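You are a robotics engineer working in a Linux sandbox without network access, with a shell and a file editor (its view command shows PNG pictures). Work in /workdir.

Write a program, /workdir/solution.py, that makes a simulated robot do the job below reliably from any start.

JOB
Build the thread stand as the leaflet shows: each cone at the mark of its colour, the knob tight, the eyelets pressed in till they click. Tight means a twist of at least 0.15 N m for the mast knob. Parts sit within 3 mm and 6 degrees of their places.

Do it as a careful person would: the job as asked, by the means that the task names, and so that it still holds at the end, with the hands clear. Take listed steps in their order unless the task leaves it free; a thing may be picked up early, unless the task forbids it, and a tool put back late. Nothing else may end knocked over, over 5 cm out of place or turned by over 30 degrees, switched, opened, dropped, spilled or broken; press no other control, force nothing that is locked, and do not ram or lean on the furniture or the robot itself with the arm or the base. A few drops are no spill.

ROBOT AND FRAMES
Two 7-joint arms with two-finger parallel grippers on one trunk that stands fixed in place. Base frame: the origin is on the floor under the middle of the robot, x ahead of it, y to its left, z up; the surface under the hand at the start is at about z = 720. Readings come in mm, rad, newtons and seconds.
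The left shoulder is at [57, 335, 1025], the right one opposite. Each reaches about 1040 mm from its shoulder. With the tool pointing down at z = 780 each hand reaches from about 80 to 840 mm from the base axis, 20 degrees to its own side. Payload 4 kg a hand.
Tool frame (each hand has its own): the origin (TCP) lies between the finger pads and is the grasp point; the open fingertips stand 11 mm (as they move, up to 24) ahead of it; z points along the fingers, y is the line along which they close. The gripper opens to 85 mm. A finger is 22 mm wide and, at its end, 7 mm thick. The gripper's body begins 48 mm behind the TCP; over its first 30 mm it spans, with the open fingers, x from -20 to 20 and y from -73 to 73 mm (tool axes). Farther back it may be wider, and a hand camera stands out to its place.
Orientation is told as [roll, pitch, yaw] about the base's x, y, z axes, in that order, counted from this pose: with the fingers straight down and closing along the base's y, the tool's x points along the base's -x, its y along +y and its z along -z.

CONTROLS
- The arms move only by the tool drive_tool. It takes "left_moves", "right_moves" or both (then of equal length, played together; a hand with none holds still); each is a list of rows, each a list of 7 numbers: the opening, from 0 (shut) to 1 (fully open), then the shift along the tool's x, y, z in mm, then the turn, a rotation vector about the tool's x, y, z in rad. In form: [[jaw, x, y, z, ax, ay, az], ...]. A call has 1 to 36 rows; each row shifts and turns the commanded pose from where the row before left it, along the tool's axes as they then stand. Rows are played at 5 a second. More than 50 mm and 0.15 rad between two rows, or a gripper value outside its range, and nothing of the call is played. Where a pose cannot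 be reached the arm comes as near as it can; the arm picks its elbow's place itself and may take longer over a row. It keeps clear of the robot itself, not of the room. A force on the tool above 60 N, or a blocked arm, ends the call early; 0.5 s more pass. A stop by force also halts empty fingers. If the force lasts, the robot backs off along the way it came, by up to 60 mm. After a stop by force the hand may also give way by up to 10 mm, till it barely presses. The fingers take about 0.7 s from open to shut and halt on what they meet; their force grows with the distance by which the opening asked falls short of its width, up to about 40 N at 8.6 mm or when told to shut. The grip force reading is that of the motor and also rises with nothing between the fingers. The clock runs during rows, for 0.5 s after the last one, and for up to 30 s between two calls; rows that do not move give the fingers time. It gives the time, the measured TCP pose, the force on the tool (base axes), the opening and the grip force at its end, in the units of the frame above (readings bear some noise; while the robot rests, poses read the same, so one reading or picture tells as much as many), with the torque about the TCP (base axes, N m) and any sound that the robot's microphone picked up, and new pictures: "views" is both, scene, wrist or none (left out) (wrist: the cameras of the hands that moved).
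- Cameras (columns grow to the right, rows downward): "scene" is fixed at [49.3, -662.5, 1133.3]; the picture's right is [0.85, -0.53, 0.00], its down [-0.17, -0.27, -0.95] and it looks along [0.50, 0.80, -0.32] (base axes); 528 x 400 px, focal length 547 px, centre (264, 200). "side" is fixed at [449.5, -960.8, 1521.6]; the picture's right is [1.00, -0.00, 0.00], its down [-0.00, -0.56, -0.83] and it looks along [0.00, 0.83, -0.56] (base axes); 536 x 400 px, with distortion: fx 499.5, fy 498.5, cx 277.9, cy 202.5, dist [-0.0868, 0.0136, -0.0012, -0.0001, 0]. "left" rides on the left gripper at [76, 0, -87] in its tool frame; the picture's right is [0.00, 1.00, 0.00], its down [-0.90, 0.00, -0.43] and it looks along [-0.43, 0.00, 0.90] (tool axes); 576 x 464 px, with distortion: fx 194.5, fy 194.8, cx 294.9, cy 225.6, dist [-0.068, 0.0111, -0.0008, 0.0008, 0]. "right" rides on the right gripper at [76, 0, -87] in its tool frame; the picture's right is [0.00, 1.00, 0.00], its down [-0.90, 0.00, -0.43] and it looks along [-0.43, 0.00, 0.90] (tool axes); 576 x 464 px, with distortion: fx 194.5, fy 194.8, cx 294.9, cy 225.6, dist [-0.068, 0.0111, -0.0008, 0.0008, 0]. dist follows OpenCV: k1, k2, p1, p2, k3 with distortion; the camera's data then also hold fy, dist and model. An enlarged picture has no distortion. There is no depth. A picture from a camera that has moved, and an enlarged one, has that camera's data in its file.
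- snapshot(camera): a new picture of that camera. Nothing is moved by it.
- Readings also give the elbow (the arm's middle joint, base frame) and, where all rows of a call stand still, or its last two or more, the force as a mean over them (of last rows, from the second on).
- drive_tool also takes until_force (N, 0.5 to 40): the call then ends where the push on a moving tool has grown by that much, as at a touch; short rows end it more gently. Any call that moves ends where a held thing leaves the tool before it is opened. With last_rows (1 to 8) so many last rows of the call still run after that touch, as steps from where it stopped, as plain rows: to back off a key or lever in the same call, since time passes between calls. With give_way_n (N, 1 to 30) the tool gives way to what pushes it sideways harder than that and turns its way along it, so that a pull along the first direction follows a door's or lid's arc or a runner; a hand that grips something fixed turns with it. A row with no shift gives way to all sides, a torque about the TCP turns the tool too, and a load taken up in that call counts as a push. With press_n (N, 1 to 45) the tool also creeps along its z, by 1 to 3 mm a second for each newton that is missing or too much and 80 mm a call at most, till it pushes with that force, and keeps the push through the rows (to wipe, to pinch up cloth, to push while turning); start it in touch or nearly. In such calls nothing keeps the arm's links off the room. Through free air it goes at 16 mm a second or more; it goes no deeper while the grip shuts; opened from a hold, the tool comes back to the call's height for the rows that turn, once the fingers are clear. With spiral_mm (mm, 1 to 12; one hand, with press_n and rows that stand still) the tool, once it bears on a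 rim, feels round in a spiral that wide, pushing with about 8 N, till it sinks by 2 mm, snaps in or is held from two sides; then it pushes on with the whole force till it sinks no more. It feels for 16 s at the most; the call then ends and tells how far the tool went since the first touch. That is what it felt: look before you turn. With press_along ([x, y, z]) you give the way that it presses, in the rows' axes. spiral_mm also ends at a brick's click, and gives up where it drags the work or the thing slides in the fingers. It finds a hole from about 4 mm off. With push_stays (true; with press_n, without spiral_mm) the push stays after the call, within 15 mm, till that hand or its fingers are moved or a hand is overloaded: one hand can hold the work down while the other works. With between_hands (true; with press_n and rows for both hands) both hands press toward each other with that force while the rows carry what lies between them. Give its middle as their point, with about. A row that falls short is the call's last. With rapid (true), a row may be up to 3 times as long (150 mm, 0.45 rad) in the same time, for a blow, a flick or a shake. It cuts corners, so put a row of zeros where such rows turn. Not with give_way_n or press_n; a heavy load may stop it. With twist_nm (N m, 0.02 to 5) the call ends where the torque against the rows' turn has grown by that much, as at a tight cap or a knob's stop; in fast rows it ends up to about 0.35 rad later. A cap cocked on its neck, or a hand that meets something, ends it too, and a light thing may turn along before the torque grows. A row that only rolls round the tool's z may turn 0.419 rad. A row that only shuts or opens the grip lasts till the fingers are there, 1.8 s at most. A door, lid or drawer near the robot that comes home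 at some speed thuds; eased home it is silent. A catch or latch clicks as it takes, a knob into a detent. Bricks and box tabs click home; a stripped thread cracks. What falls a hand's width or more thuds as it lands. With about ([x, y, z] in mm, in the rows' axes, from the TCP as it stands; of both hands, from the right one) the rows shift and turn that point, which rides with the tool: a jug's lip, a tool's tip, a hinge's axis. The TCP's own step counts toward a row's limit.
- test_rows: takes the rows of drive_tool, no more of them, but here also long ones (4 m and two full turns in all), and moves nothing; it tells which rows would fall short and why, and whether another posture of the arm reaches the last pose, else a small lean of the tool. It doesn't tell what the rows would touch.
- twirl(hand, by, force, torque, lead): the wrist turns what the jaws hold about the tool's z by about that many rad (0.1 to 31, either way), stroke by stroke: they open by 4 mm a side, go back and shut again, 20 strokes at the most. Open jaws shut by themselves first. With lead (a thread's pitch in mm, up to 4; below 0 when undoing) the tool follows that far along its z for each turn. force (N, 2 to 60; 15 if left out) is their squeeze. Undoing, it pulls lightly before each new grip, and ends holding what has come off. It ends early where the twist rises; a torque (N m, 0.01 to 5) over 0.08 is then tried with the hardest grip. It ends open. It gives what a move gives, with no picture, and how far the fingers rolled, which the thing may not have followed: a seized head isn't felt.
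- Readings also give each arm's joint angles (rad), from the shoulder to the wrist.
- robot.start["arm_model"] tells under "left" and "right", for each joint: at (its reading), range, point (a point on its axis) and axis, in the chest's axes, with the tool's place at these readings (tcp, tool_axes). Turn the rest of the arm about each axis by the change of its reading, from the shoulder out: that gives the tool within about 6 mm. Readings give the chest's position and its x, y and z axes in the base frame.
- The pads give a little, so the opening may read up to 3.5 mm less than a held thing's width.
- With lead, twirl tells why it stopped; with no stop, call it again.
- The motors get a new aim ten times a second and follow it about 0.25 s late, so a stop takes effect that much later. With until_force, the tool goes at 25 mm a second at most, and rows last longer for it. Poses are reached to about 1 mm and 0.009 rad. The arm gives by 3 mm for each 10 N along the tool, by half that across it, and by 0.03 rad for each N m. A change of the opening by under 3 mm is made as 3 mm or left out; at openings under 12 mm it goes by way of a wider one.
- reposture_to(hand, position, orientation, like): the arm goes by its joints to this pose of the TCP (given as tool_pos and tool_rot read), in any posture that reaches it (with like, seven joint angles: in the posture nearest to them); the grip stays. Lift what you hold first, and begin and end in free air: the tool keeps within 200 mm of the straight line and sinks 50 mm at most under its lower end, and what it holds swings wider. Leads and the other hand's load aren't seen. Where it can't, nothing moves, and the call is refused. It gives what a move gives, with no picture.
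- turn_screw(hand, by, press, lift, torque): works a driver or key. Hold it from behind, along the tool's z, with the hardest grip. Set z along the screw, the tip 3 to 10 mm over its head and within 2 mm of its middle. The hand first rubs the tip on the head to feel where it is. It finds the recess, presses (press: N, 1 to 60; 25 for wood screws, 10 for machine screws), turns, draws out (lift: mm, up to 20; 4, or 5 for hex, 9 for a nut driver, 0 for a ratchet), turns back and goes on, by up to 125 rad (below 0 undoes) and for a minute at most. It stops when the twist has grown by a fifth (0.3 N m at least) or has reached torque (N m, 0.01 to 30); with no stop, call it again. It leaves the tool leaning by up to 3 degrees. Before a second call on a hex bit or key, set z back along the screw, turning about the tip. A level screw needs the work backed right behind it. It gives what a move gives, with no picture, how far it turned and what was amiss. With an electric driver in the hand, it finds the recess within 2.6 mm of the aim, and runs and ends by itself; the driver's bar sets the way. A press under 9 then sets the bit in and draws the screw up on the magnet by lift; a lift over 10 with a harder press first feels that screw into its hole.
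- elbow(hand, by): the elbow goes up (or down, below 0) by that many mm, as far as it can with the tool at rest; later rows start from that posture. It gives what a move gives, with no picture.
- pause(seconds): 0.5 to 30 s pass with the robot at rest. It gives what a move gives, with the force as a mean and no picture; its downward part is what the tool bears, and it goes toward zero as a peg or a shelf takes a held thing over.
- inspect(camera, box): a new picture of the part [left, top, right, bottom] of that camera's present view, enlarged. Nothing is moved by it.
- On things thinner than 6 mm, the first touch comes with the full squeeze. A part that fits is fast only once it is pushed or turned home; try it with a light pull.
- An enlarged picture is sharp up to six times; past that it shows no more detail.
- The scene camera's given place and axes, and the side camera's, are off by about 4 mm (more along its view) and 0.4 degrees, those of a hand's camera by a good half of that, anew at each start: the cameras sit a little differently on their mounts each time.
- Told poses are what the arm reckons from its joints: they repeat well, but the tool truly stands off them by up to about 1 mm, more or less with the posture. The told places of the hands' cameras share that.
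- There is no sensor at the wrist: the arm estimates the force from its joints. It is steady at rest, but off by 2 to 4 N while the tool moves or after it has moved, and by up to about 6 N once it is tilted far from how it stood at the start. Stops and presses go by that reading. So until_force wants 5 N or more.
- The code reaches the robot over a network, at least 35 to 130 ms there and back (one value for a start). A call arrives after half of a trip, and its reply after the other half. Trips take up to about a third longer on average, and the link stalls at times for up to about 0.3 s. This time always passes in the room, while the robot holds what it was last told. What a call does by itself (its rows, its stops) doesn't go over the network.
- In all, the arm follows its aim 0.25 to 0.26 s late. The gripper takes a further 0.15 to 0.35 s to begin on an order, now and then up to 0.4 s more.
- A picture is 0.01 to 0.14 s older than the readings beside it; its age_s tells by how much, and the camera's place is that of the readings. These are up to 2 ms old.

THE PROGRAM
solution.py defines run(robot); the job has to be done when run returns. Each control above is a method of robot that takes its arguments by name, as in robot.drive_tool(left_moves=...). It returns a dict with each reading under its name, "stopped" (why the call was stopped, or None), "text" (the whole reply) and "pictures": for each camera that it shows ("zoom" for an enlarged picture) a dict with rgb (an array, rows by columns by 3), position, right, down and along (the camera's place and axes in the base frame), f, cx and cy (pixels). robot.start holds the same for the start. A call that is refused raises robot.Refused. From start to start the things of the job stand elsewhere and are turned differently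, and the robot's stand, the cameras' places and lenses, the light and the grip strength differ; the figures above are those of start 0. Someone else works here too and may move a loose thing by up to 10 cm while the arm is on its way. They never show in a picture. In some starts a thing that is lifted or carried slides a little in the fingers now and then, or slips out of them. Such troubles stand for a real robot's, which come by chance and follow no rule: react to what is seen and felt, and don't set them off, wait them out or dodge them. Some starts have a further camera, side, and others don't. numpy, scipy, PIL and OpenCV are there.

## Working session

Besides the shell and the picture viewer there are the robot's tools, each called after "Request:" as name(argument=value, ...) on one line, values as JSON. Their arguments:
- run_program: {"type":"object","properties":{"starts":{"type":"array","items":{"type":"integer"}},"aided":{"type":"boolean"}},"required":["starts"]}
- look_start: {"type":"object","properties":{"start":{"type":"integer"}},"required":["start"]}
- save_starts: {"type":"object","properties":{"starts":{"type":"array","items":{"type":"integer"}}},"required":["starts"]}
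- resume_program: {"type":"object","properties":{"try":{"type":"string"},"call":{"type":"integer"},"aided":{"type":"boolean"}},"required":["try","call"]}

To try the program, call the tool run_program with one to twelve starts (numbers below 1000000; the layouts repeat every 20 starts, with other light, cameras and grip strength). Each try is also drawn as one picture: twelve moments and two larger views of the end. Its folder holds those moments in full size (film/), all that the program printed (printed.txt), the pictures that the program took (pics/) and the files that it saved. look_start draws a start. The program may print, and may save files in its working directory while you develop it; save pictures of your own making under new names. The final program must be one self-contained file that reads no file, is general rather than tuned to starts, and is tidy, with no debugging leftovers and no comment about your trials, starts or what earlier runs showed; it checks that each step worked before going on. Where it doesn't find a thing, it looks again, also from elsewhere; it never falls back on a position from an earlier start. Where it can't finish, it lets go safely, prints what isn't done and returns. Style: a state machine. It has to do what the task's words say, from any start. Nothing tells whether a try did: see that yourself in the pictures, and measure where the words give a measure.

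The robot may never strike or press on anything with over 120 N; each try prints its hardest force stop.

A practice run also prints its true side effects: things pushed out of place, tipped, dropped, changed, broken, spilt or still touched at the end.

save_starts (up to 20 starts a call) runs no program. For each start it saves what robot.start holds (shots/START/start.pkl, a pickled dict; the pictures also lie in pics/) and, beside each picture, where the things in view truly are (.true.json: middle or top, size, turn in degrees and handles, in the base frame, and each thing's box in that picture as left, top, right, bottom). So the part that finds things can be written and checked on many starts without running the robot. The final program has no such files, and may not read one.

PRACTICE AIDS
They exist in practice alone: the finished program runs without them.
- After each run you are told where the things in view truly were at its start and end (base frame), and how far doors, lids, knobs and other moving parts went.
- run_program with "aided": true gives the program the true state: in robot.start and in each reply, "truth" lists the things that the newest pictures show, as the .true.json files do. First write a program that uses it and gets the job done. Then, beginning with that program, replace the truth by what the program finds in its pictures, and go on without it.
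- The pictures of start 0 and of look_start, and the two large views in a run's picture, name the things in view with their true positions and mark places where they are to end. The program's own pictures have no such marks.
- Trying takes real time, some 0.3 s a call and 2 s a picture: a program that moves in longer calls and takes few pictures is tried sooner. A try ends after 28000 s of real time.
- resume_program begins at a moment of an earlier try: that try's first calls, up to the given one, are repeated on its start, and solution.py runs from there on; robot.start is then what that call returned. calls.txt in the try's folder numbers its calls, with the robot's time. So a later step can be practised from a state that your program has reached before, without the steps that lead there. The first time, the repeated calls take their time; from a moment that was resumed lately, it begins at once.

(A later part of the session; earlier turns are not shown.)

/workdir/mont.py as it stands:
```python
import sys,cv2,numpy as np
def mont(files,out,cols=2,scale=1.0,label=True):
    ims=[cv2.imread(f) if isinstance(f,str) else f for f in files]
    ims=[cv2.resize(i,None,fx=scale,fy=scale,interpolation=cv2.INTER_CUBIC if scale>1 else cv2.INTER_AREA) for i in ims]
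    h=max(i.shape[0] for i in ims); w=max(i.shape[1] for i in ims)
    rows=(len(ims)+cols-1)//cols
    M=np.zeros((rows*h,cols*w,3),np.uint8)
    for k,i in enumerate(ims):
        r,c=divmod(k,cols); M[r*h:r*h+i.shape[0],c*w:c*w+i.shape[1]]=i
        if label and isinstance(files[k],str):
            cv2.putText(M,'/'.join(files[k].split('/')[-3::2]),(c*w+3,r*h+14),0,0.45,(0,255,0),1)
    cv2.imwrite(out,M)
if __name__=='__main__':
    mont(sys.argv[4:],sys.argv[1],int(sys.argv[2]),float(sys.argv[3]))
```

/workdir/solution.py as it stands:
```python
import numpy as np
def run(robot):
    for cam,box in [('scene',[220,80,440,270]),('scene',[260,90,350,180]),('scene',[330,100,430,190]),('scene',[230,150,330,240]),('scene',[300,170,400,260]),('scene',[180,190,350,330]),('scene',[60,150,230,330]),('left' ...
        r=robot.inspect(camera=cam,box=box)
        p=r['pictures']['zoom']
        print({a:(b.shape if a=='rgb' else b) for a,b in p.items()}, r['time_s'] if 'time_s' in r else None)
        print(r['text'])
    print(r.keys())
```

View /tmp/m.png

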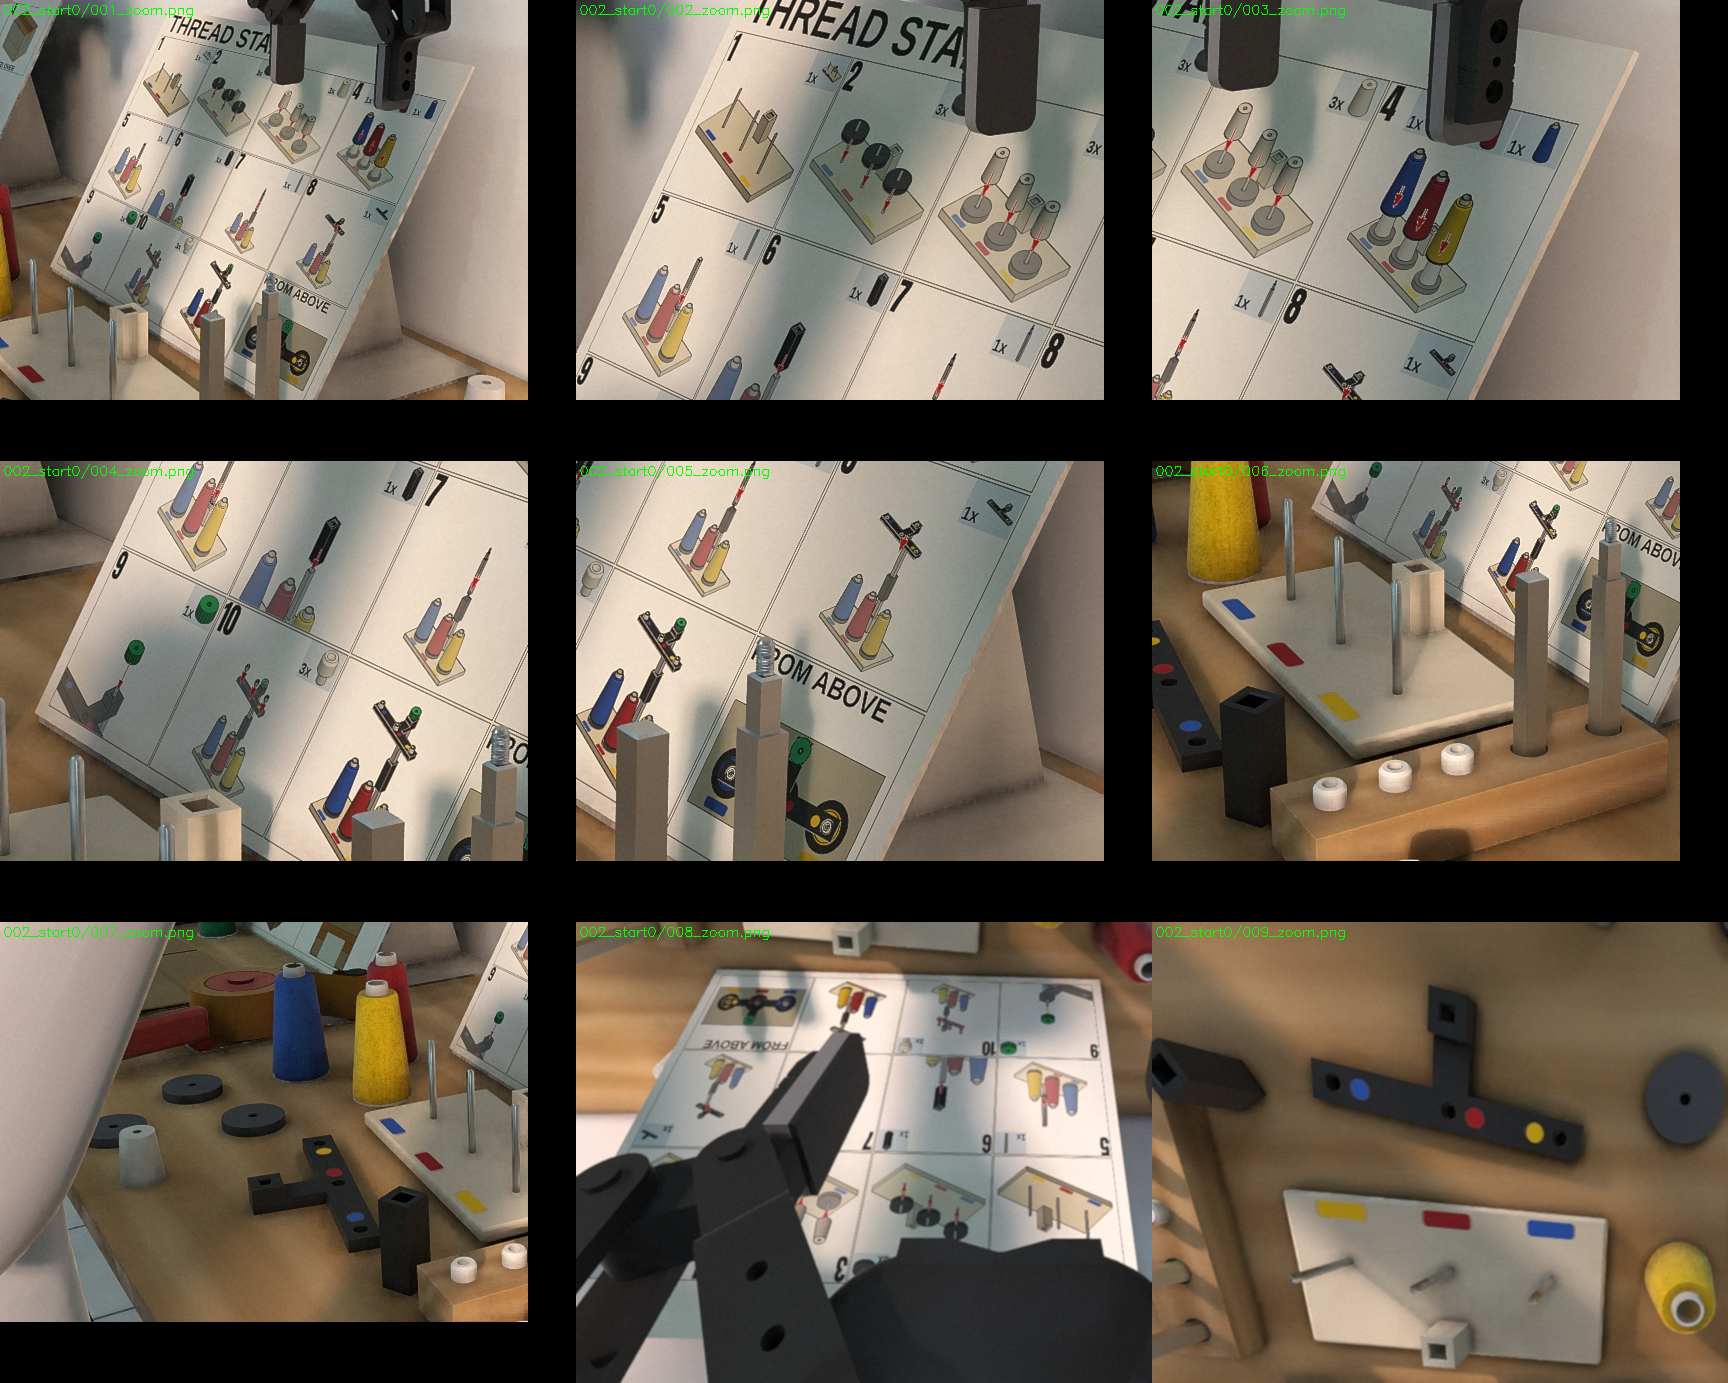

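```bash
cd /workdir; cat > /tmp/a.py <<'E'
import pickle,cv2,numpy as np,sys
sys.path.insert(0,'/workdir')
from mont import mont
for cam in ['scene','left','right']:
  for h in range(2):
    ims=[]
    for s in range(h*10,h*10+10):
        d=pickle.load(open(f'shots/{s}/start.pkl','rb'))
        im=d['pictures'][cam]['rgb'][:,:,::-1].copy()
        if cam!='scene': im=im[:330].copy()
        cv2.putText(im,str(s),(5,20),0,0.7,(0,255,0),2)
        ims.append(im)
    mont(ims,f'/tmp/{cam}{h}.png',3 ,1)
for s in range(20):
    d=pickle.load(open(f'shots/{s}/start.pkl','rb'))
    print(s,list(d['pictures']),d['left_tool_pos'],d['right_tool_pos'],d['chest position'],d['pictures']['scene']['position'],d['pictures']['scene']['f'],d['pictures']['left']['f'],d['pictures']['left']['rgb'].shape,d['pictures']['left'].get('dist'), d['left_joint angles'],d['right_joint angles'])
E
python3 /tmp/a.py
```

```text
0 ['scene', 'right', 'left', 'side'] [477.8, 259.8, 1033.3] [523.6, -148.2, 1010.7] [0.2, -0.1, 1024.6] [  49.3 -662.5 1133.3] 547.0 194.5 (464, 576, 3) [-0.068   0.0111 -0.0008  0.0008  0.    ] [-0.532, 0.496, -1.091, 1.531, 0.445, 1.384, 2.55] [-0.033, 0.572, -0.707, 1.33, 0.367, 1.367, 2.477]
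1 ['scene', 'right', 'left', 'side'] [533.3, 106.4, 997.2] [512.1, -353.2, 1047.5] [-0.0, -0.2, 1024.8] [ 135.  -886.7 1117.4] 524.9 194.5 (464, 576, 3) [-0.068   0.0111 -0.0008  0.0008  0.    ] [0.157, 0.602, -0.515, 1.262, 0.29, 1.349, 2.484] [0.623, 0.489, 1.089, 1.449, -0.431, 1.461, -2.679]
2 ['scene', 'right', 'left', 'side'] [374.8, 33.0, 1035.0] [511.2, -571.7, 986.0] [-0.0, -0.0, 1024.9] [ -83.8 -948.7 1099.2] 549.5 194.5 (464, 576, 3) [-0.068   0.0111 -0.0008  0.0008  0.    ] [0.674, 0.316, -0.112, 1.517, 0.037, 1.311, 2.354] [-0.14, 0.567, 0.609, 1.36, -0.323, 1.314, -2.388]
3 ['scene', 'right', 'left', 'side'] [496.7, 219.2, 995.5] [486.6, -240.8, 1007.8] [-0.0, -0.1, 1024.9] [ 166.3 -756.6 1271. ] 494.8 194.5 (464, 576, 3) [-0.068   0.0111 -0.0008  0.0008  0.    ] [-0.208, 0.469, -0.691, 1.531, 0.307, 1.251, 2.615] [-0.445, 0.529, -1.026, 1.548, 0.463, 1.326, 2.508]
4 ['scene', 'right', 'left', 'side'] [535.0, 96.6, 990.4] [472.0, -406.2, 1039.3] [-0.1, 0.0, 1024.9] [ 163.8 -919.2 1226.8] 537.4 194.5 (464, 576, 3) [-0.068   0.0111 -0.0008  0.0008  0.    ] [0.188, 0.616, -0.492, 1.251, 0.284, 1.34, 2.475] [0.579, 0.408, 1.122, 1.581, -0.374, 1.386, -2.56]
5 ['scene', 'right', 'left', 'side'] [431.4, 158.6, 1068.2] [471.6, -270.7, 1034.0] [0.1, 0.1, 1024.8] [  62.4  848.5 1140.6] 549.5 194.5 (464, 576, 3) [-0.068   0.0111 -0.0008  0.0008  0.    ] [-0.178, 0.351, -0.862, 1.489, 0.267, 1.426, 2.449] [-0.667, 0.648, -1.415, 1.55, 0.642, 1.492, 2.374]
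6 ['scene', 'right', 'left', 'side'] [506.1, 198.6, 1011.2] [501.3, -209.3, 1045.7] [0.1, 0.0, 1024.8] [ 205.9  941.7 1211.8] 549.5 194.5 (464, 576, 3) [-0.068   0.0111 -0.0008  0.0008  0.    ] [-0.183, 0.506, -0.752, 1.445, 0.349, 1.326, 2.55] [-0.293, 0.51, -0.922, 1.389, 0.403, 1.436, 2.525]
7 ['scene', 'right', 'left', 'side'] [430.1, 162.9, 1082.6] [477.9, -258.5, 997.4] [0.1, 0.0, 1024.8] [ 143.3 -820.1 1152.6] 549.5 194.5 (464, 576, 3) [-0.068   0.0111 -0.0008  0.0008  0.    ] [-0.045, 0.286, -0.635, 1.463, 0.169, 1.449, 2.55] [-0.461, 0.476, -0.937, 1.611, 0.398, 1.257, 2.594]
8 ['scene', 'right', 'left', 'side'] [518.6, 163.2, 1010.2] [472.1, -268.9, 1070.5] [0.0, 0.1, 1024.6] [  20.9  813.7 1107.3] 549.5 194.5 (464, 576, 3) [-0.068   0.0111 -0.0008  0.0008  0.    ] [-0.077, 0.555, -0.724, 1.365, 0.367, 1.354, 2.492] [-0.641, 0.564, -1.342, 1.454, 0.548, 1.548, 2.468]
9 ['scene', 'right', 'left', 'side'] [527.3, 130.0, 1027.8] [487.4, -239.9, 1053.0] [-0.1, 0.2, 1025.0] [ 195.3  902.7 1043.4] 510.1 194.5 (464, 576, 3) [-0.068   0.0111 -0.0008  0.0008  0.    ] [0.08, 0.559, -0.576, 1.248, 0.297, 1.415, 2.51] [-0.485, 0.541, -1.154, 1.438, 0.492, 1.477, 2.484]
10 ['scene', 'right', 'left', 'side'] [498.5, 217.4, 1044.3] [505.2, -199.5, 984.3] [0.2, 0.1, 1024.9] [ 105.  -776.2 1084.2] 513.3 194.5 (464, 576, 3) [-0.068   0.0111 -0.0008  0.0008  0.    ] [-0.419, 0.611, -1.194, 1.405, 0.564, 1.497, 2.393] [-0.251, 0.569, -0.874, 1.504, 0.445, 1.278, 2.468]
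11 ['scene', 'right', 'left', 'side'] [539.3, 70.8, 1074.9] [539.8, -529.8, 1014.3] [0.0, 0.1, 1024.8] [-110.7 -958.4 1049.7] 433.6 194.5 (464, 576, 3) [-0.068   0.0111 -0.0008  0.0008  0.    ] [0.312, 0.611, -0.394, 0.956, 0.222, 1.609, 2.51] [0.016, 0.592, 0.75, 1.271, -0.394, 1.424, -2.438]
12 ['scene', 'right', 'left', 'side'] [543.1, 313.5, 999.6] [513.8, -178.9, 1019.9] [0.1, -0.1, 1025.1] [ 135.3 -680.8 1128.8] 549.5 194.5 (464, 576, 3) [-0.068   0.0111 -0.0008  0.0008  0.    ] [-0.586, 0.738, -1.203, 1.398, 0.684, 1.459, 2.546] [-0.159, 0.546, -0.81, 1.379, 0.393, 1.379, 2.491]
13 ['scene', 'right', 'left', 'side'] [536.9, 85.1, 995.1] [501.4, -416.7, 1064.2] [0.0, 0.1, 1024.8] [   3.3 -824.8 1268. ] 468.5 194.5 (464, 576, 3) [-0.068   0.0111 -0.0008  0.0008  0.    ] [0.225, 0.628, -0.468, 1.21, 0.274, 1.367, 2.471] [0.511, 0.494, 1.162, 1.417, -0.452, 1.518, -2.515]
14 ['scene', 'right', 'left', 'side'] [452.2, 83.7, 1053.0] [424.7, -340.9, 1067.6] [0.0, 0.2, 1024.8] [ 220.   826.5 1175.2] 549.5 194.5 (464, 576, 3) [-0.068   0.0111 -0.0008  0.0008  0.    ] [0.311, 0.401, -0.382, 1.361, 0.148, 1.405, 2.452] [2.066, -0.679, 1.36, 1.67, 0.661, 1.621, 2.421]
15 ['scene', 'right', 'left', 'side'] [506.1, 198.2, 1020.2] [519.6, -159.4, 982.5] [-0.2, 0.1, 1024.9] [ -27.2  790.6 1056.4] 549.5 194.5 (464, 576, 3) [-0.068   0.0111 -0.0008  0.0008  0.    ] [-0.248, 0.539, -0.885, 1.422, 0.417, 1.375, 2.494] [-0.089, 0.593, -0.754, 1.417, 0.408, 1.292, 2.45]
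16 ['scene', 'right', 'left', 'side'] [486.9, 240.9, 1051.1] [513.5, -178.6, 1009.6] [0.0, 0.1, 1024.9] [ -17.6 1160.1 1184.8] 549.5 194.5 (464, 576, 3) [-0.068   0.0111 -0.0008  0.0008  0.    ] [-0.164, 0.361, -0.534, 1.452, 0.183, 1.381, 2.768] [-0.175, 0.564, -0.836, 1.403, 0.417, 1.356, 2.47]
17 ['scene', 'right', 'left', 'side'] [375.8, 17.9, 985.6] [550.1, -450.9, 992.5] [-0.2, 0.0, 1024.7] [ 225.   719.1 1196. ] 467.8 194.5 (464, 576, 3) [-0.068   0.0111 -0.0008  0.0008  0.    ] [0.723, 0.379, -0.077, 1.59, 0.031, 1.175, 2.335] [0.26, 0.607, 0.888, 1.381, -0.468, 1.37, -2.512]
18 ['scene', 'right', 'left', 'side'] [445.3, 113.7, 1063.5] [457.2, -293.9, 1022.1] [-0.0, -0.2, 1025.0] [  61.6 -873.4 1069.4] 549.5 194.5 (464, 576, 3) [-0.068   0.0111 -0.0008  0.0008  0.    ] [0.031, 0.405, -0.728, 1.398, 0.267, 1.436, 2.389] [-0.771, 0.691, -1.513, 1.63, 0.693, 1.489, 2.347]
19 ['scene', 'right', 'left', 'side'] [486.0, 242.8, 990.8] [422.0, -182.9, 1069.5] [0.0, 0.1, 1024.8] [ 165.3 -823.2 1197.7] 549.5 194.5 (464, 576, 3) [-0.068   0.0111 -0.0008  0.0008  0.    ] [-0.243, 0.426, -0.641, 1.595, 0.265, 1.21, 2.691] [-0.248, 0.29, -0.838, 1.545, 0.216, 1.401, 2.538]
```

View /tmp/scene0.png

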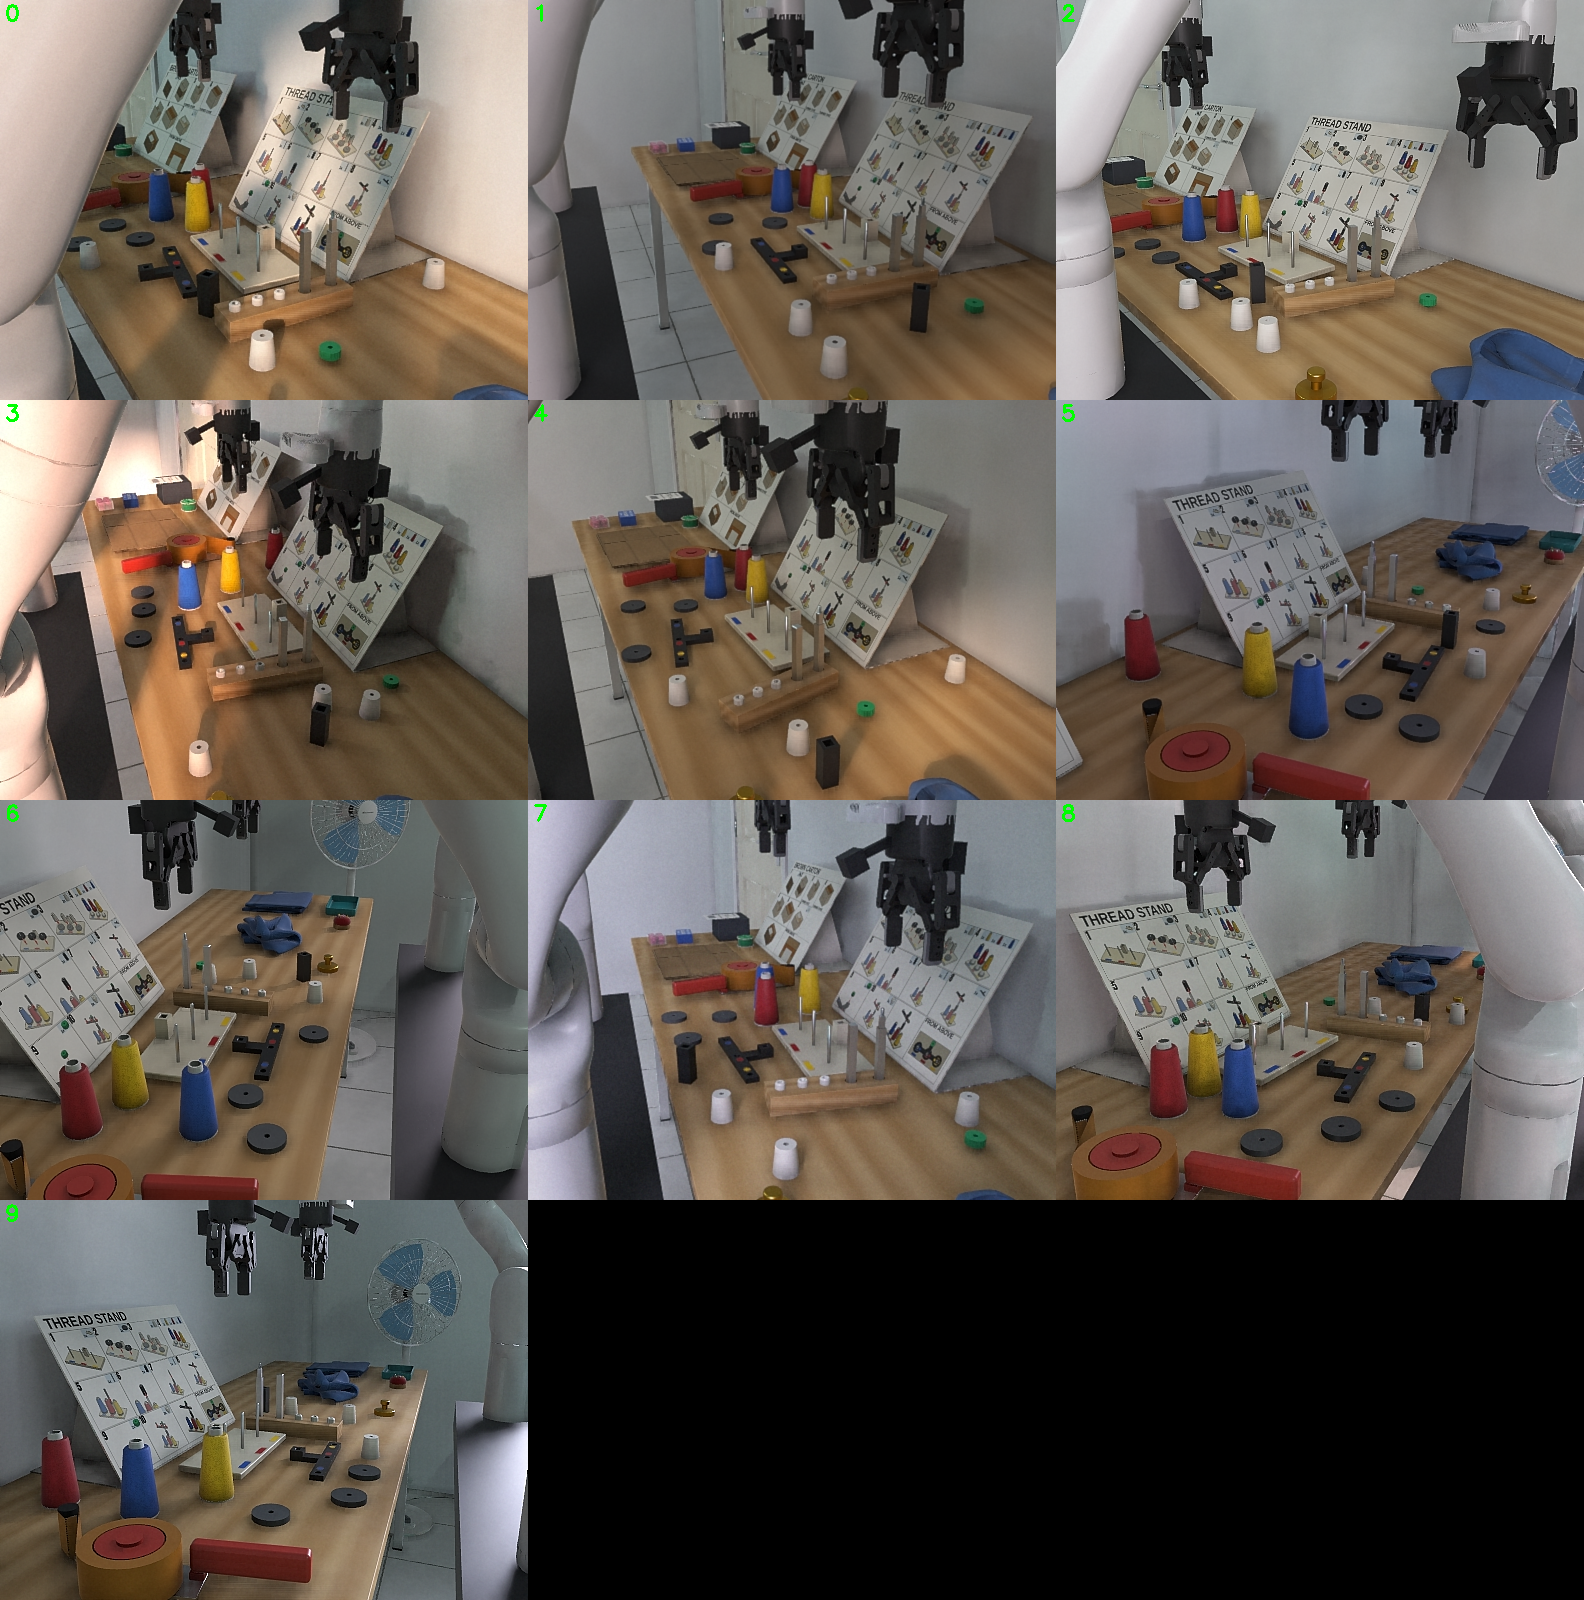

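View /tmp/right1.png

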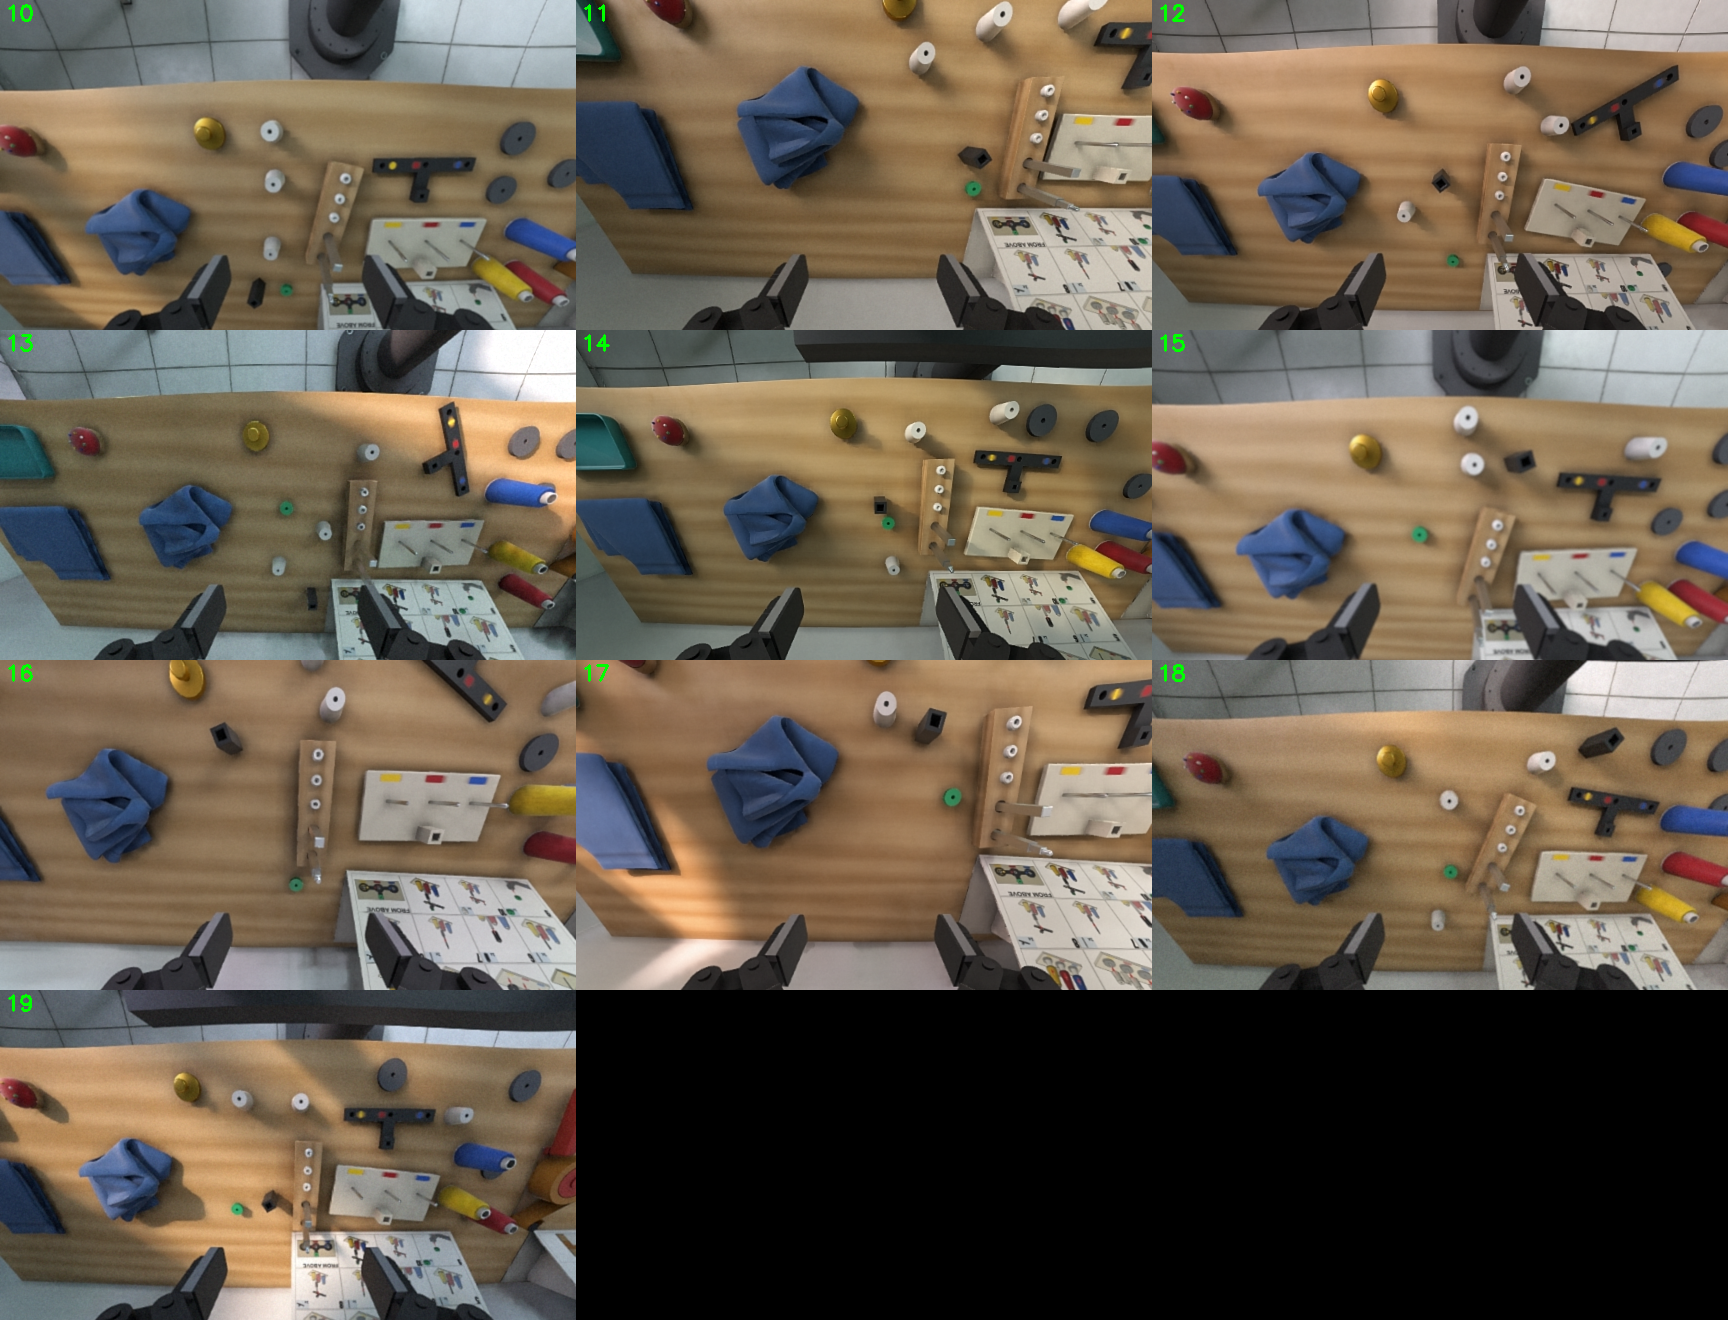

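```bash
mkdir -p /workdir/dev; cd /workdir/dev; cat > lib0.py <<'E'
import numpy as np, cv2, pickle, time
from scipy.spatial.transform import Rotation as Rot
R0=np.diag([-1.,1.,-1.])
def rpy2R(r): return Rot.from_euler('xyz',r).as_matrix()@R0
def ori(yaw=0,pitch=0,roll=0): return (Rot.from_euler('z',yaw,degrees=True)*Rot.from_euler('y',pitch,degrees=True)*Rot.from_euler('x',roll,degrees=True)).as_matrix()@R0
class Bot:
    def __init__(s,robot):
        s.r=robot; s.last=dict(robot.start); s.jaw={h:min(1,s.last[h+'_width']/85) for h in('left','right')}; s.log=[]
    def upd(s,r):
        s.last.update(r); return r
    def pose(s,h): return np.array(s.last[h+'_tool_pos'],float),rpy2R(s.last[h+'_tool_rot'])
    def rows(s,h,p,R,step=40,astep=0.14,frm=None):
        p0,Ra=frm or s.pose(h)
        if R is None: R=Ra
        rv=Rot.from_matrix(Ra.T@R).as_rotvec(); d=np.array(p,float)-p0
        n=max(1,int(np.ceil(max(np.linalg.norm(d)/step,np.linalg.norm(rv)/astep))))
        out=[]
        for i in range(n):
            Ri=Ra@Rot.from_rotvec(rv*i/n).as_matrix()
            out.append([float(s.jaw[h]),*map(float,Ri.T@d/n),*map(float,rv/n)])
        return out
    def drive(s,h,rows,**k):
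        for i in range(0,len(rows),36):
            r=s.upd(s.r.drive_tool(**{h+'_moves':rows[i:i+36]},**k))
            if r['stopped']: print('STOPPED',r['stopped']); break
        return r
    def go(s,h,p,R=None,step=40,**k):
        r=s.drive(h,s.rows(h,p,R,step),**k)
        q,Q=s.pose(h)
        print(h,'go',np.round(p,1),'err',np.round(q-p,1),'rot',None if R is None else np.round(Rot.from_matrix(Q@R.T).as_rotvec(),4),'F',r[h+'_force'],'T',r[h+'_ft_torque'],'w',r[h+'_width'],'t',r['time_s'])
        return r
    def grip(s,h,w):
        s.jaw[h]=w/85
        r=s.drive(h,[[s.jaw[h],0,0,0,0,0,0]])
        print(h,'grip',w,'->',r[h+'_width'],r[h+'_gripper_force'],'F',r[h+'_force'])
        return r
    def keep(s,tag,h,r,name):
        p=r['pictures'][name]; s.log.append(dict(tag=tag,hand=h,pic=p,pose={a:s.pose(a) for a in('left','right')},width={a:s.last[a+'_width'] for a in('left','right')},truth=r.get('truth')))
        return p
    def snap(s,h,tag=''):
        return s.keep(tag,h,s.r.snapshot(camera=h),h)
    def zoom(s,h,P,half,tag=''):
        if h in('left','right'):
            p,R=s.pose(h); c=p+R@[76,0,-87]; A=np.array([R@[0,1,0],R@[-.9,0,-.434],R@[-.434,0,.9]]); q=s.r.start['pictures'].get(h) if 'pictures' in s.r.start else None
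            f,cx,cy,k1,k2,W,H=194.5,294.9,225.6,-.068,.0111,576,464
        else:
            q=s.r.start['pictures'][h]; c=q['position']; A=np.array([q['right'],q['down'],q['along']]); f,cx,cy=q['f'],q['cx'],q['cy']; k1,k2=q.get('dist',[0,0])[:2]; H,W=q['rgb'].shape[:2]
        v=A@(np.array(P)-c); x=v[:2]/v[2]; r2=x@x; x=x*(1+k1*r2+k2*r2*r2)*f+[cx,cy]
        hw=max(half*f/v[2],W/12); hh=hw*H/W
        box=[max(0,x[0]-hw),max(0,x[1]-hh),min(W,x[0]+hw),min(H,x[1]+hh)]
        return s.keep(tag,h,s.r.inspect(camera=h,box=[int(round(b)) for b in box]),'zoom')
    def save(s): pickle.dump(s.log,open('log.pkl','wb'))
def truth(robot,name):
    T=robot.start['truth']
    if isinstance(T,dict): T=T['things']
    return [t for t in T if t['name']==name]
E
cat > e1.py <<'E'
def run(robot):
    b=Bot(robot); print(robot.start['truth'])
    h='right'
    base=np.array([495,-74,730.]); arm=np.array([362,-82,730.]); lm=np.array([502,-300,847.]); tm=np.array([547,-311,868.]); ey=np.array([393,-274,762.])
    b.go('left',[380,350,1035],ori())
    def look(P,dist,yaw,pitch,halfs,tag):
        R=ori(yaw,pitch); c=np.array(P)-dist*(R@[-.434,0,.9]); p=c-R@[76,0,-87]
        b.go(h,p,R)
        for Q,hf in halfs: b.zoom(h,Q,hf,tag)
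    b.go(h,[480,-300,1000],ori())
    b.go(h,[480,-74,960],ori())
    r=b.snap(h,'ov')
    for y in(-74,-174,10):
        b.go(h,[470,y,850],ori())
        b.snap(h,'base'); b.zoom(h,base+[0,0,30],140,'base'); b.zoom(h,base+[45,0,30],30,'socket'); b.zoom(h,base+[-10,np.clip(y+74,-75,75),65],30,'spindle'); b.zoom(h,arm,110,'arm')
    b.go(h,[420,-74,850],ori());b.go(h,[420,-82,790],ori());b.snap(h);b.zoom(h,arm,100,'arm');b.zoom(h,arm+[25,0,10],25,'hub');b.zoom(h,arm+[-30,0,0],25,'hole')
    b.go(h,[420,-82,900],ori())
    b.go(h,[400,-280,900],ori()); b.go(h,[420,-280,830],ori());b.snap(h);b.zoom(h,ey+[25,-7,0],60,'eyelets');b.zoom(h,[371,-213,770],40,'coupler');b.zoom(h,[303,-275,760],30,'holder')
    b.zoom(h,lm-[0,0,90],40,'mastfoot')
    b.go(h,[420,-280,910],ori());b.go(h,[500,-300,910],ori());b.snap(h);b.zoom(h,(lm+tm)/2-[0,0,10],50,'masts');b.zoom(h,[580,-400,735],25,'knob')
    b.go(h,[560,-400,910],ori());b.go(h,[590,-400,780],ori());b.snap(h);b.zoom(h,[580,-400,735],25,'knob')
    b.go(h,[590,-400,1000],ori())
    for P in[lm-[0,0,20],tm-[0,0,30],ey,base+[45,0,30],arm]: b.zoom('scene',P,20,'scene')
    h='left'
    b.go(h,[360,178,900],ori());b.go(h,[350,178,780],ori());b.snap(h);b.zoom(h,[336,178,729],40,'pad')
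    b.go(h,[360,178,900],ori());b.go(h,[470,163,880],ori());b.snap(h);b.zoom(h,[438,163,800],50,'cone')
    b.save()
E
cat lib0.py e1.py > ../solution.py
```

```text
(no output)
```

Request:
run_program(starts=[2], aided=true)

```text
start 2: the program ran to its end; ended at 38 s after 59 calls; force stops 0; side effects: none; picture: runs/003_start2/film.png
truly, at the start (base frame, mm): thread stand base middle [495.0, -74.0, 762.0], turned -88.0 degrees; rubber pad middle [336.0, 178.0, 724.0], turned 177.0 degrees; cone holder middle [299.0, -353.0, 740.0], turned -132.0 degrees; blue thread cone middle [438.0, 163.0, 774.0], turned -110.0 degrees; rubber pad middle [332.0, 72.0, 724.0], turned 126.0 degrees; cone holder middle [274.0, -156.0, 740.0], turned -126.0 degrees; red thread cone middle [531.0, 177.0, 774.0], turned -93.0 degrees; rubber pad middle [253.0, 167.0, 724.0], turned 23.0 degrees; cone holder middle [303.0, -275.0, 740.0], turned -94.0 degrees; yellow thread cone middle [549.0, 99.0, 774.0], turned -89.0 degrees; lower mast middle [502.0, -300.0, 787.0], turned -104.0 degrees; mast coupler middle [371.0, -213.0, 752.0], turned -115.0 degrees; threaded mast middle [547.0, -311.0, 798.0], turned -104.0 degrees; guide arm middle [362.0, -82.0, 730.0], turned -91.0 degrees; mast knob middle [580.0, -400.0, 727.0], turned 26.0 degrees; thread eyelet middle [393.0, -274.0, 752.0], turned -104.0 degrees
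truly, at the end (base frame, mm): thread stand base middle [495.0, -74.0, 762.0], turned -88.0 degrees; rubber pad middle [336.0, 178.0, 724.0], turned 177.0 degrees; cone holder middle [299.0, -353.0, 740.0], turned -132.0 degrees; blue thread cone middle [438.0, 163.0, 774.0], turned -110.0 degrees; rubber pad middle [332.0, 72.0, 724.0], turned 126.0 degrees; cone holder middle [274.0, -156.0, 740.0], turned -126.0 degrees; red thread cone middle [531.0, 177.0, 774.0], turned -93.0 degrees; rubber pad middle [253.0, 167.0, 724.0], turned 23.0 degrees; cone holder middle [303.0, -275.0, 740.0], turned -94.0 degrees; yellow thread cone middle [549.0, 99.0, 774.0], turned -89.0 degrees; lower mast middle [502.0, -300.0, 787.0], turned -104.0 degrees; mast coupler middle [371.0, -213.0, 752.0], turned -115.0 degrees; threaded mast middle [547.0, -311.0, 798.0], turned -104.0 degrees; guide arm middle [362.0, -82.0, 730.0], turned -91.0 degrees; mast knob middle [580.0, -400.0, 727.0], turned 26.0 degrees; thread eyelet middle [393.0, -274.0, 752.0], turned -104.0 degrees
[743.0, 762.0]}]
left go [ 380  350 1035] err [-0.3  0.1  0.3] rot [0. 0. 0.] F [0.1, 1.1, 0.5] T [0.08, -0.28, -0.15] w 85.3 t 4.5
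right go [ 480 -300 1000] err [ 0.6 -0.5  0.3] rot [ 0.     0.    -0.002] F [1.4, 2.4, 1.1] T [-0.31, 0.15, 0.15] w 85.3 t 7.2
right go [480 -74 960] err [-1.1 -0.7  0.1] rot [ 0.     0.    -0.002] F [-0.9, 1.3, 0.7] T [0.0, -0.18, 0.01] w 85.3 t 9.7
right go [470 -74 850] err [-0.5  1.1  0.3] rot [ 0.002 -0.002  0.007] F [0.3, 1.9, 1.5] T [-0.2, -0.02, 0.0] w 85.3 t 11.7
right go [ 470 -174  850] err [-0.3 -0.5  0.4] rot [0.005 0.    0.   ] F [0.8, 1.4, -0.4] T [-0.06, -0.07, -0.03] w 85.3 t 13.3
right go [470  10 850] err [ 0.6  0.9 -2. ] rot [-0.007  0.002 -0.002] F [0.2, 0.1, 2.1] T [0.18, -0.04, 0.02] w 85.3 t 15.4
right go [420 -74 850] err [-0.2 -0.4  0.5] rot [ 0.004 -0.002  0.   ] F [-0.5, 0.9, -0.6] T [0.04, -0.2, 0.07] w 85.3 t 17.0
right go [420 -82 790] err [ 0.5 -0.5 -0.8] rot [-0.003  0.005  0.   ] F [-0.2, 2.4, 0.1] T [-0.23, -0.17, 0.03] w 85.3 t 17.9
right go [420 -82 900] err [-0.7  0.4  0.9] rot [ 0.    -0.002  0.   ] F [0.6, 2.5, 0.0] T [-0.27, 0.15, -0.04] w 85.3 t 19.4
right go [ 400 -280  900] err [-0.1 -0.4 -0.2] rot [0.002 0.    0.   ] F [0.0, 1.2, 1.9] T [-0.1, -0.05, -0.01] w 85.3 t 21.1
right go [ 420 -280  830] err [ 0.1 -0.1 -0.3] rot [-0.002  0.004  0.   ] F [1.5, 0.0, 2.4] T [0.11, 0.09, -0.04] w 85.3 t 22.1
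right go [ 420 -280  910] err [-0.3  0.6  0.5] rot [-0.    -0.007 -0.002] F [1.6, 2.0, 1.4] T [-0.12, 0.06, 0.03] w 85.3 t 23.8
right go [ 500 -300  910] err [ 0.5 -0.3 -0.7] rot [-0.003  0.003  0.   ] F [-0.5, 1.9, 0.0] T [-0.15, -0.03, 0.01] w 85.3 t 24.9
right go [ 560 -400  910] err [-0.1 -0.7 -0.2] rot [0.005 0.002 0.002] F [1.1, 0.8, 0.8] T [0.02, 0.18, 0.03] w 85.3 t 26.3
right go [ 590 -400  780] err [ 0.1 -0.1  0.4] rot [-0.002 -0.002 -0.   ] F [0.5, 2.1, -1.9] T [-0.21, -0.02, 0.08] w 85.3 t 27.7
right go [ 590 -400 1000] err [ 0.1  0.4 -0.9] rot [-0.002 -0.004  0.002] F [0.5, 0.4, 1.3] T [0.16, -0.03, -0.01] w 85.3 t 30.4
left go [360 178 900] err [-0.5 -0.1 -0.2] rot [0. 0. 0.] F [0.5, 1.6, 1.4] T [-0.15, -0.01, 0.0] w 85.3 t 33.2
left go [350 178 780] err [0.3 0.4 0.3] rot [0.    0.002 0.   ] F [-0.1, 1.2, 1.6] T [-0.03, -0.1, 0.03] w 85.3 t 34.6
left go [360 178 900] err [ 0.4 -0.6  0.2] rot [0. 0. 0.] F [0.5, 1.6, -0.2] T [-0.15, 0.11, 0.07] w 85.3 t 36.9
left go [470 163 880] err [-0.7  0.2 -0.4] rot [0.    0.002 0.   ] F [1.0, 0.8, 0.6] T [-0.07, 0.07, -0.14] w 85.3 t 38.2
```

```bash
cd /workdir; d=$(ls -d runs/* | tail -1); ls $d; cut -c1-250 $d/printed.txt
```

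```text
calls.txt
film
film.png
log.pkl
pics
printed.txt
solution.py
[{'name': 'thread stand base', 'centre': [495.0, -74.0, 762.0], 'size': [240.0, 118.0, 84.0], 'yaw': -88.0, 'tilt': 0, 'foot_top_z': [720.0, 804.0]}, {'name': 'rubber pad', 'centre': [336.0, 178.0, 724.0], 'size': [54.0, 54.0, 9.0], 'yaw': 177.0, 'ti
left go [ 380  350 1035] err [-0.3  0.1  0.3] rot [0. 0. 0.] F [0.1, 1.1, 0.5] T [0.08, -0.28, -0.15] w 85.3 t 4.5
right go [ 480 -300 1000] err [ 0.6 -0.5  0.3] rot [ 0.     0.    -0.002] F [1.4, 2.4, 1.1] T [-0.31, 0.15, 0.15] w 85.3 t 7.2
right go [480 -74 960] err [-1.1 -0.7  0.1] rot [ 0.     0.    -0.002] F [-0.9, 1.3, 0.7] T [0.0, -0.18, 0.01] w 85.3 t 9.7
right go [470 -74 850] err [-0.5  1.1  0.3] rot [ 0.002 -0.002  0.007] F [0.3, 1.9, 1.5] T [-0.2, -0.02, 0.0] w 85.3 t 11.7
right go [ 470 -174  850] err [-0.3 -0.5  0.4] rot [0.005 0.    0.   ] F [0.8, 1.4, -0.4] T [-0.06, -0.07, -0.03] w 85.3 t 13.3
right go [470  10 850] err [ 0.6  0.9 -2. ] rot [-0.007  0.002 -0.002] F [0.2, 0.1, 2.1] T [0.18, -0.04, 0.02] w 85.3 t 15.4
right go [420 -74 850] err [-0.2 -0.4  0.5] rot [ 0.004 -0.002  0.   ] F [-0.5, 0.9, -0.6] T [0.04, -0.2, 0.07] w 85.3 t 17.0
right go [420 -82 790] err [ 0.5 -0.5 -0.8] rot [-0.003  0.005  0.   ] F [-0.2, 2.4, 0.1] T [-0.23, -0.17, 0.03] w 85.3 t 17.9
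right go [420 -82 900] err [-0.7  0.4  0.9] rot [ 0.    -0.002  0.   ] F [0.6, 2.5, 0.0] T [-0.27, 0.15, -0.04] w 85.3 t 19.4
right go [ 400 -280  900] err [-0.1 -0.4 -0.2] rot [0.002 0.    0.   ] F [0.0, 1.2, 1.9] T [-0.1, -0.05, -0.01] w 85.3 t 21.1
right go [ 420 -280  830] err [ 0.1 -0.1 -0.3] rot [-0.002  0.004  0.   ] F [1.5, 0.0, 2.4] T [0.11, 0.09, -0.04] w 85.3 t 22.1
right go [ 420 -280  910] err [-0.3  0.6  0.5] rot [-0.    -0.007 -0.002] F [1.6, 2.0, 1.4] T [-0.12, 0.06, 0.03] w 85.3 t 23.8
right go [ 500 -300  910] err [ 0.5 -0.3 -0.7] rot [-0.003  0.003  0.   ] F [-0.5, 1.9, 0.0] T [-0.15, -0.03, 0.01] w 85.3 t 24.9
right go [ 560 -400  910] err [-0.1 -0.7 -0.2] rot [0.005 0.002 0.002] F [1.1, 0.8, 0.8] T [0.02, 0.18, 0.03] w 85.3 t 26.3
right go [ 590 -400  780] err [ 0.1 -0.1  0.4] rot [-0.002 -0.002 -0.   ] F [0.5, 2.1, -1.9] T [-0.21, -0.02, 0.08] w 85.3 t 27.7
right go [ 590 -400 1000] err [ 0.1  0.4 -0.9] rot [-0.002 -0.004  0.002] F [0.5, 0.4, 1.3] T [0.16, -0.03, -0.01] w 85.3 t 30.4
left go [360 178 900] err [-0.5 -0.1 -0.2] rot [0. 0. 0.] F [0.5, 1.6, 1.4] T [-0.15, -0.01, 0.0] w 85.3 t 33.2
left go [350 178 780] err [0.3 0.4 0.3] rot [0.    0.002 0.   ] F [-0.1, 1.2, 1.6] T [-0.03, -0.1, 0.03] w 85.3 t 34.6
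left go [360 178 900] err [ 0.4 -0.6  0.2] rot [0. 0. 0.] F [0.5, 1.6, -0.2] T [-0.15, 0.11, 0.07] w 85.3 t 36.9
left go [470 163 880] err [-0.7  0.2 -0.4] rot [0.    0.002 0.   ] F [1.0, 0.8, 0.6] T [-0.07, 0.07, -0.14] w 85.3 t 38.2
```

```bash
cd /workdir; cat > dev/show.py <<'E'
import pickle,sys,cv2,numpy as np,glob
sys.path.insert(0,'/workdir')
from mont import mont
def load(run): return pickle.load(open(glob.glob(f'/workdir/runs/{run}*')[0]+'/log.pkl','rb'))
if __name__=='__main__':
    L=load(sys.argv[1]); cols=int(sys.argv[2]); sc=float(sys.argv[3])
    idx=[]
    for a in sys.argv[4:]:
        if '-' in a: x,y=a.split('-'); idx+=range(int(x),int(y)+1)
        else: idx.append(int(a))
    if not idx:
        for i,e in enumerate(L): print(i,e['tag'],e['hand'],round(e['pic']['f']),end=' | ')
        sys.exit()
    ims=[]
    for i in idx:
        im=L[i]['pic']['rgb'][:,:,::-1].copy(); cv2.putText(im,f"{i} {L[i]['tag']}",(4,18),0,0.6,(0,255,0),2); ims.append(im)
    mont(ims,'/tmp/m.png',cols,sc)
E
python3 dev/show.py 003 1 1; python3 dev/show.py 003 3 1 1 2 3 4 8 9 13 14 16
```

```text
0 ov right 194 | 1 base right 194 | 2 base right 393 | 3 socket right 1126 | 4 spindle right 1154 | 5 arm right 409 | 6 base right 194 | 7 base right 380 | 8 socket right 1101 | 9 spindle right 1132 | 10 arm right 404 | 11 base right 194 | 12 base right 376 | 13 socket right 1107 | 14 spindle right 1135 | 15 arm right 402 | 16  right 194 | 17 arm right 370 | 18 hub right 1139 | 19 hole right 1084 | 20  right 194 | 21 eyelets right 804 | 22 coupler right 974 | 23 holder right 1023 | 24 mastfoot right 1106 | 25  right 194 | 26 masts right 993 | 27 knob right 1128 | 28  right 194 | 29 knob right 1143 | 30 scene scene 3281 | 31 scene scene 3297 | 32 scene scene 3281 | 33 scene scene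 3297 | 34 scene scene 3281 | 35  left 194 | 36 pad left 1079 | 37  left 194 | 38 cone left 957 | 
```

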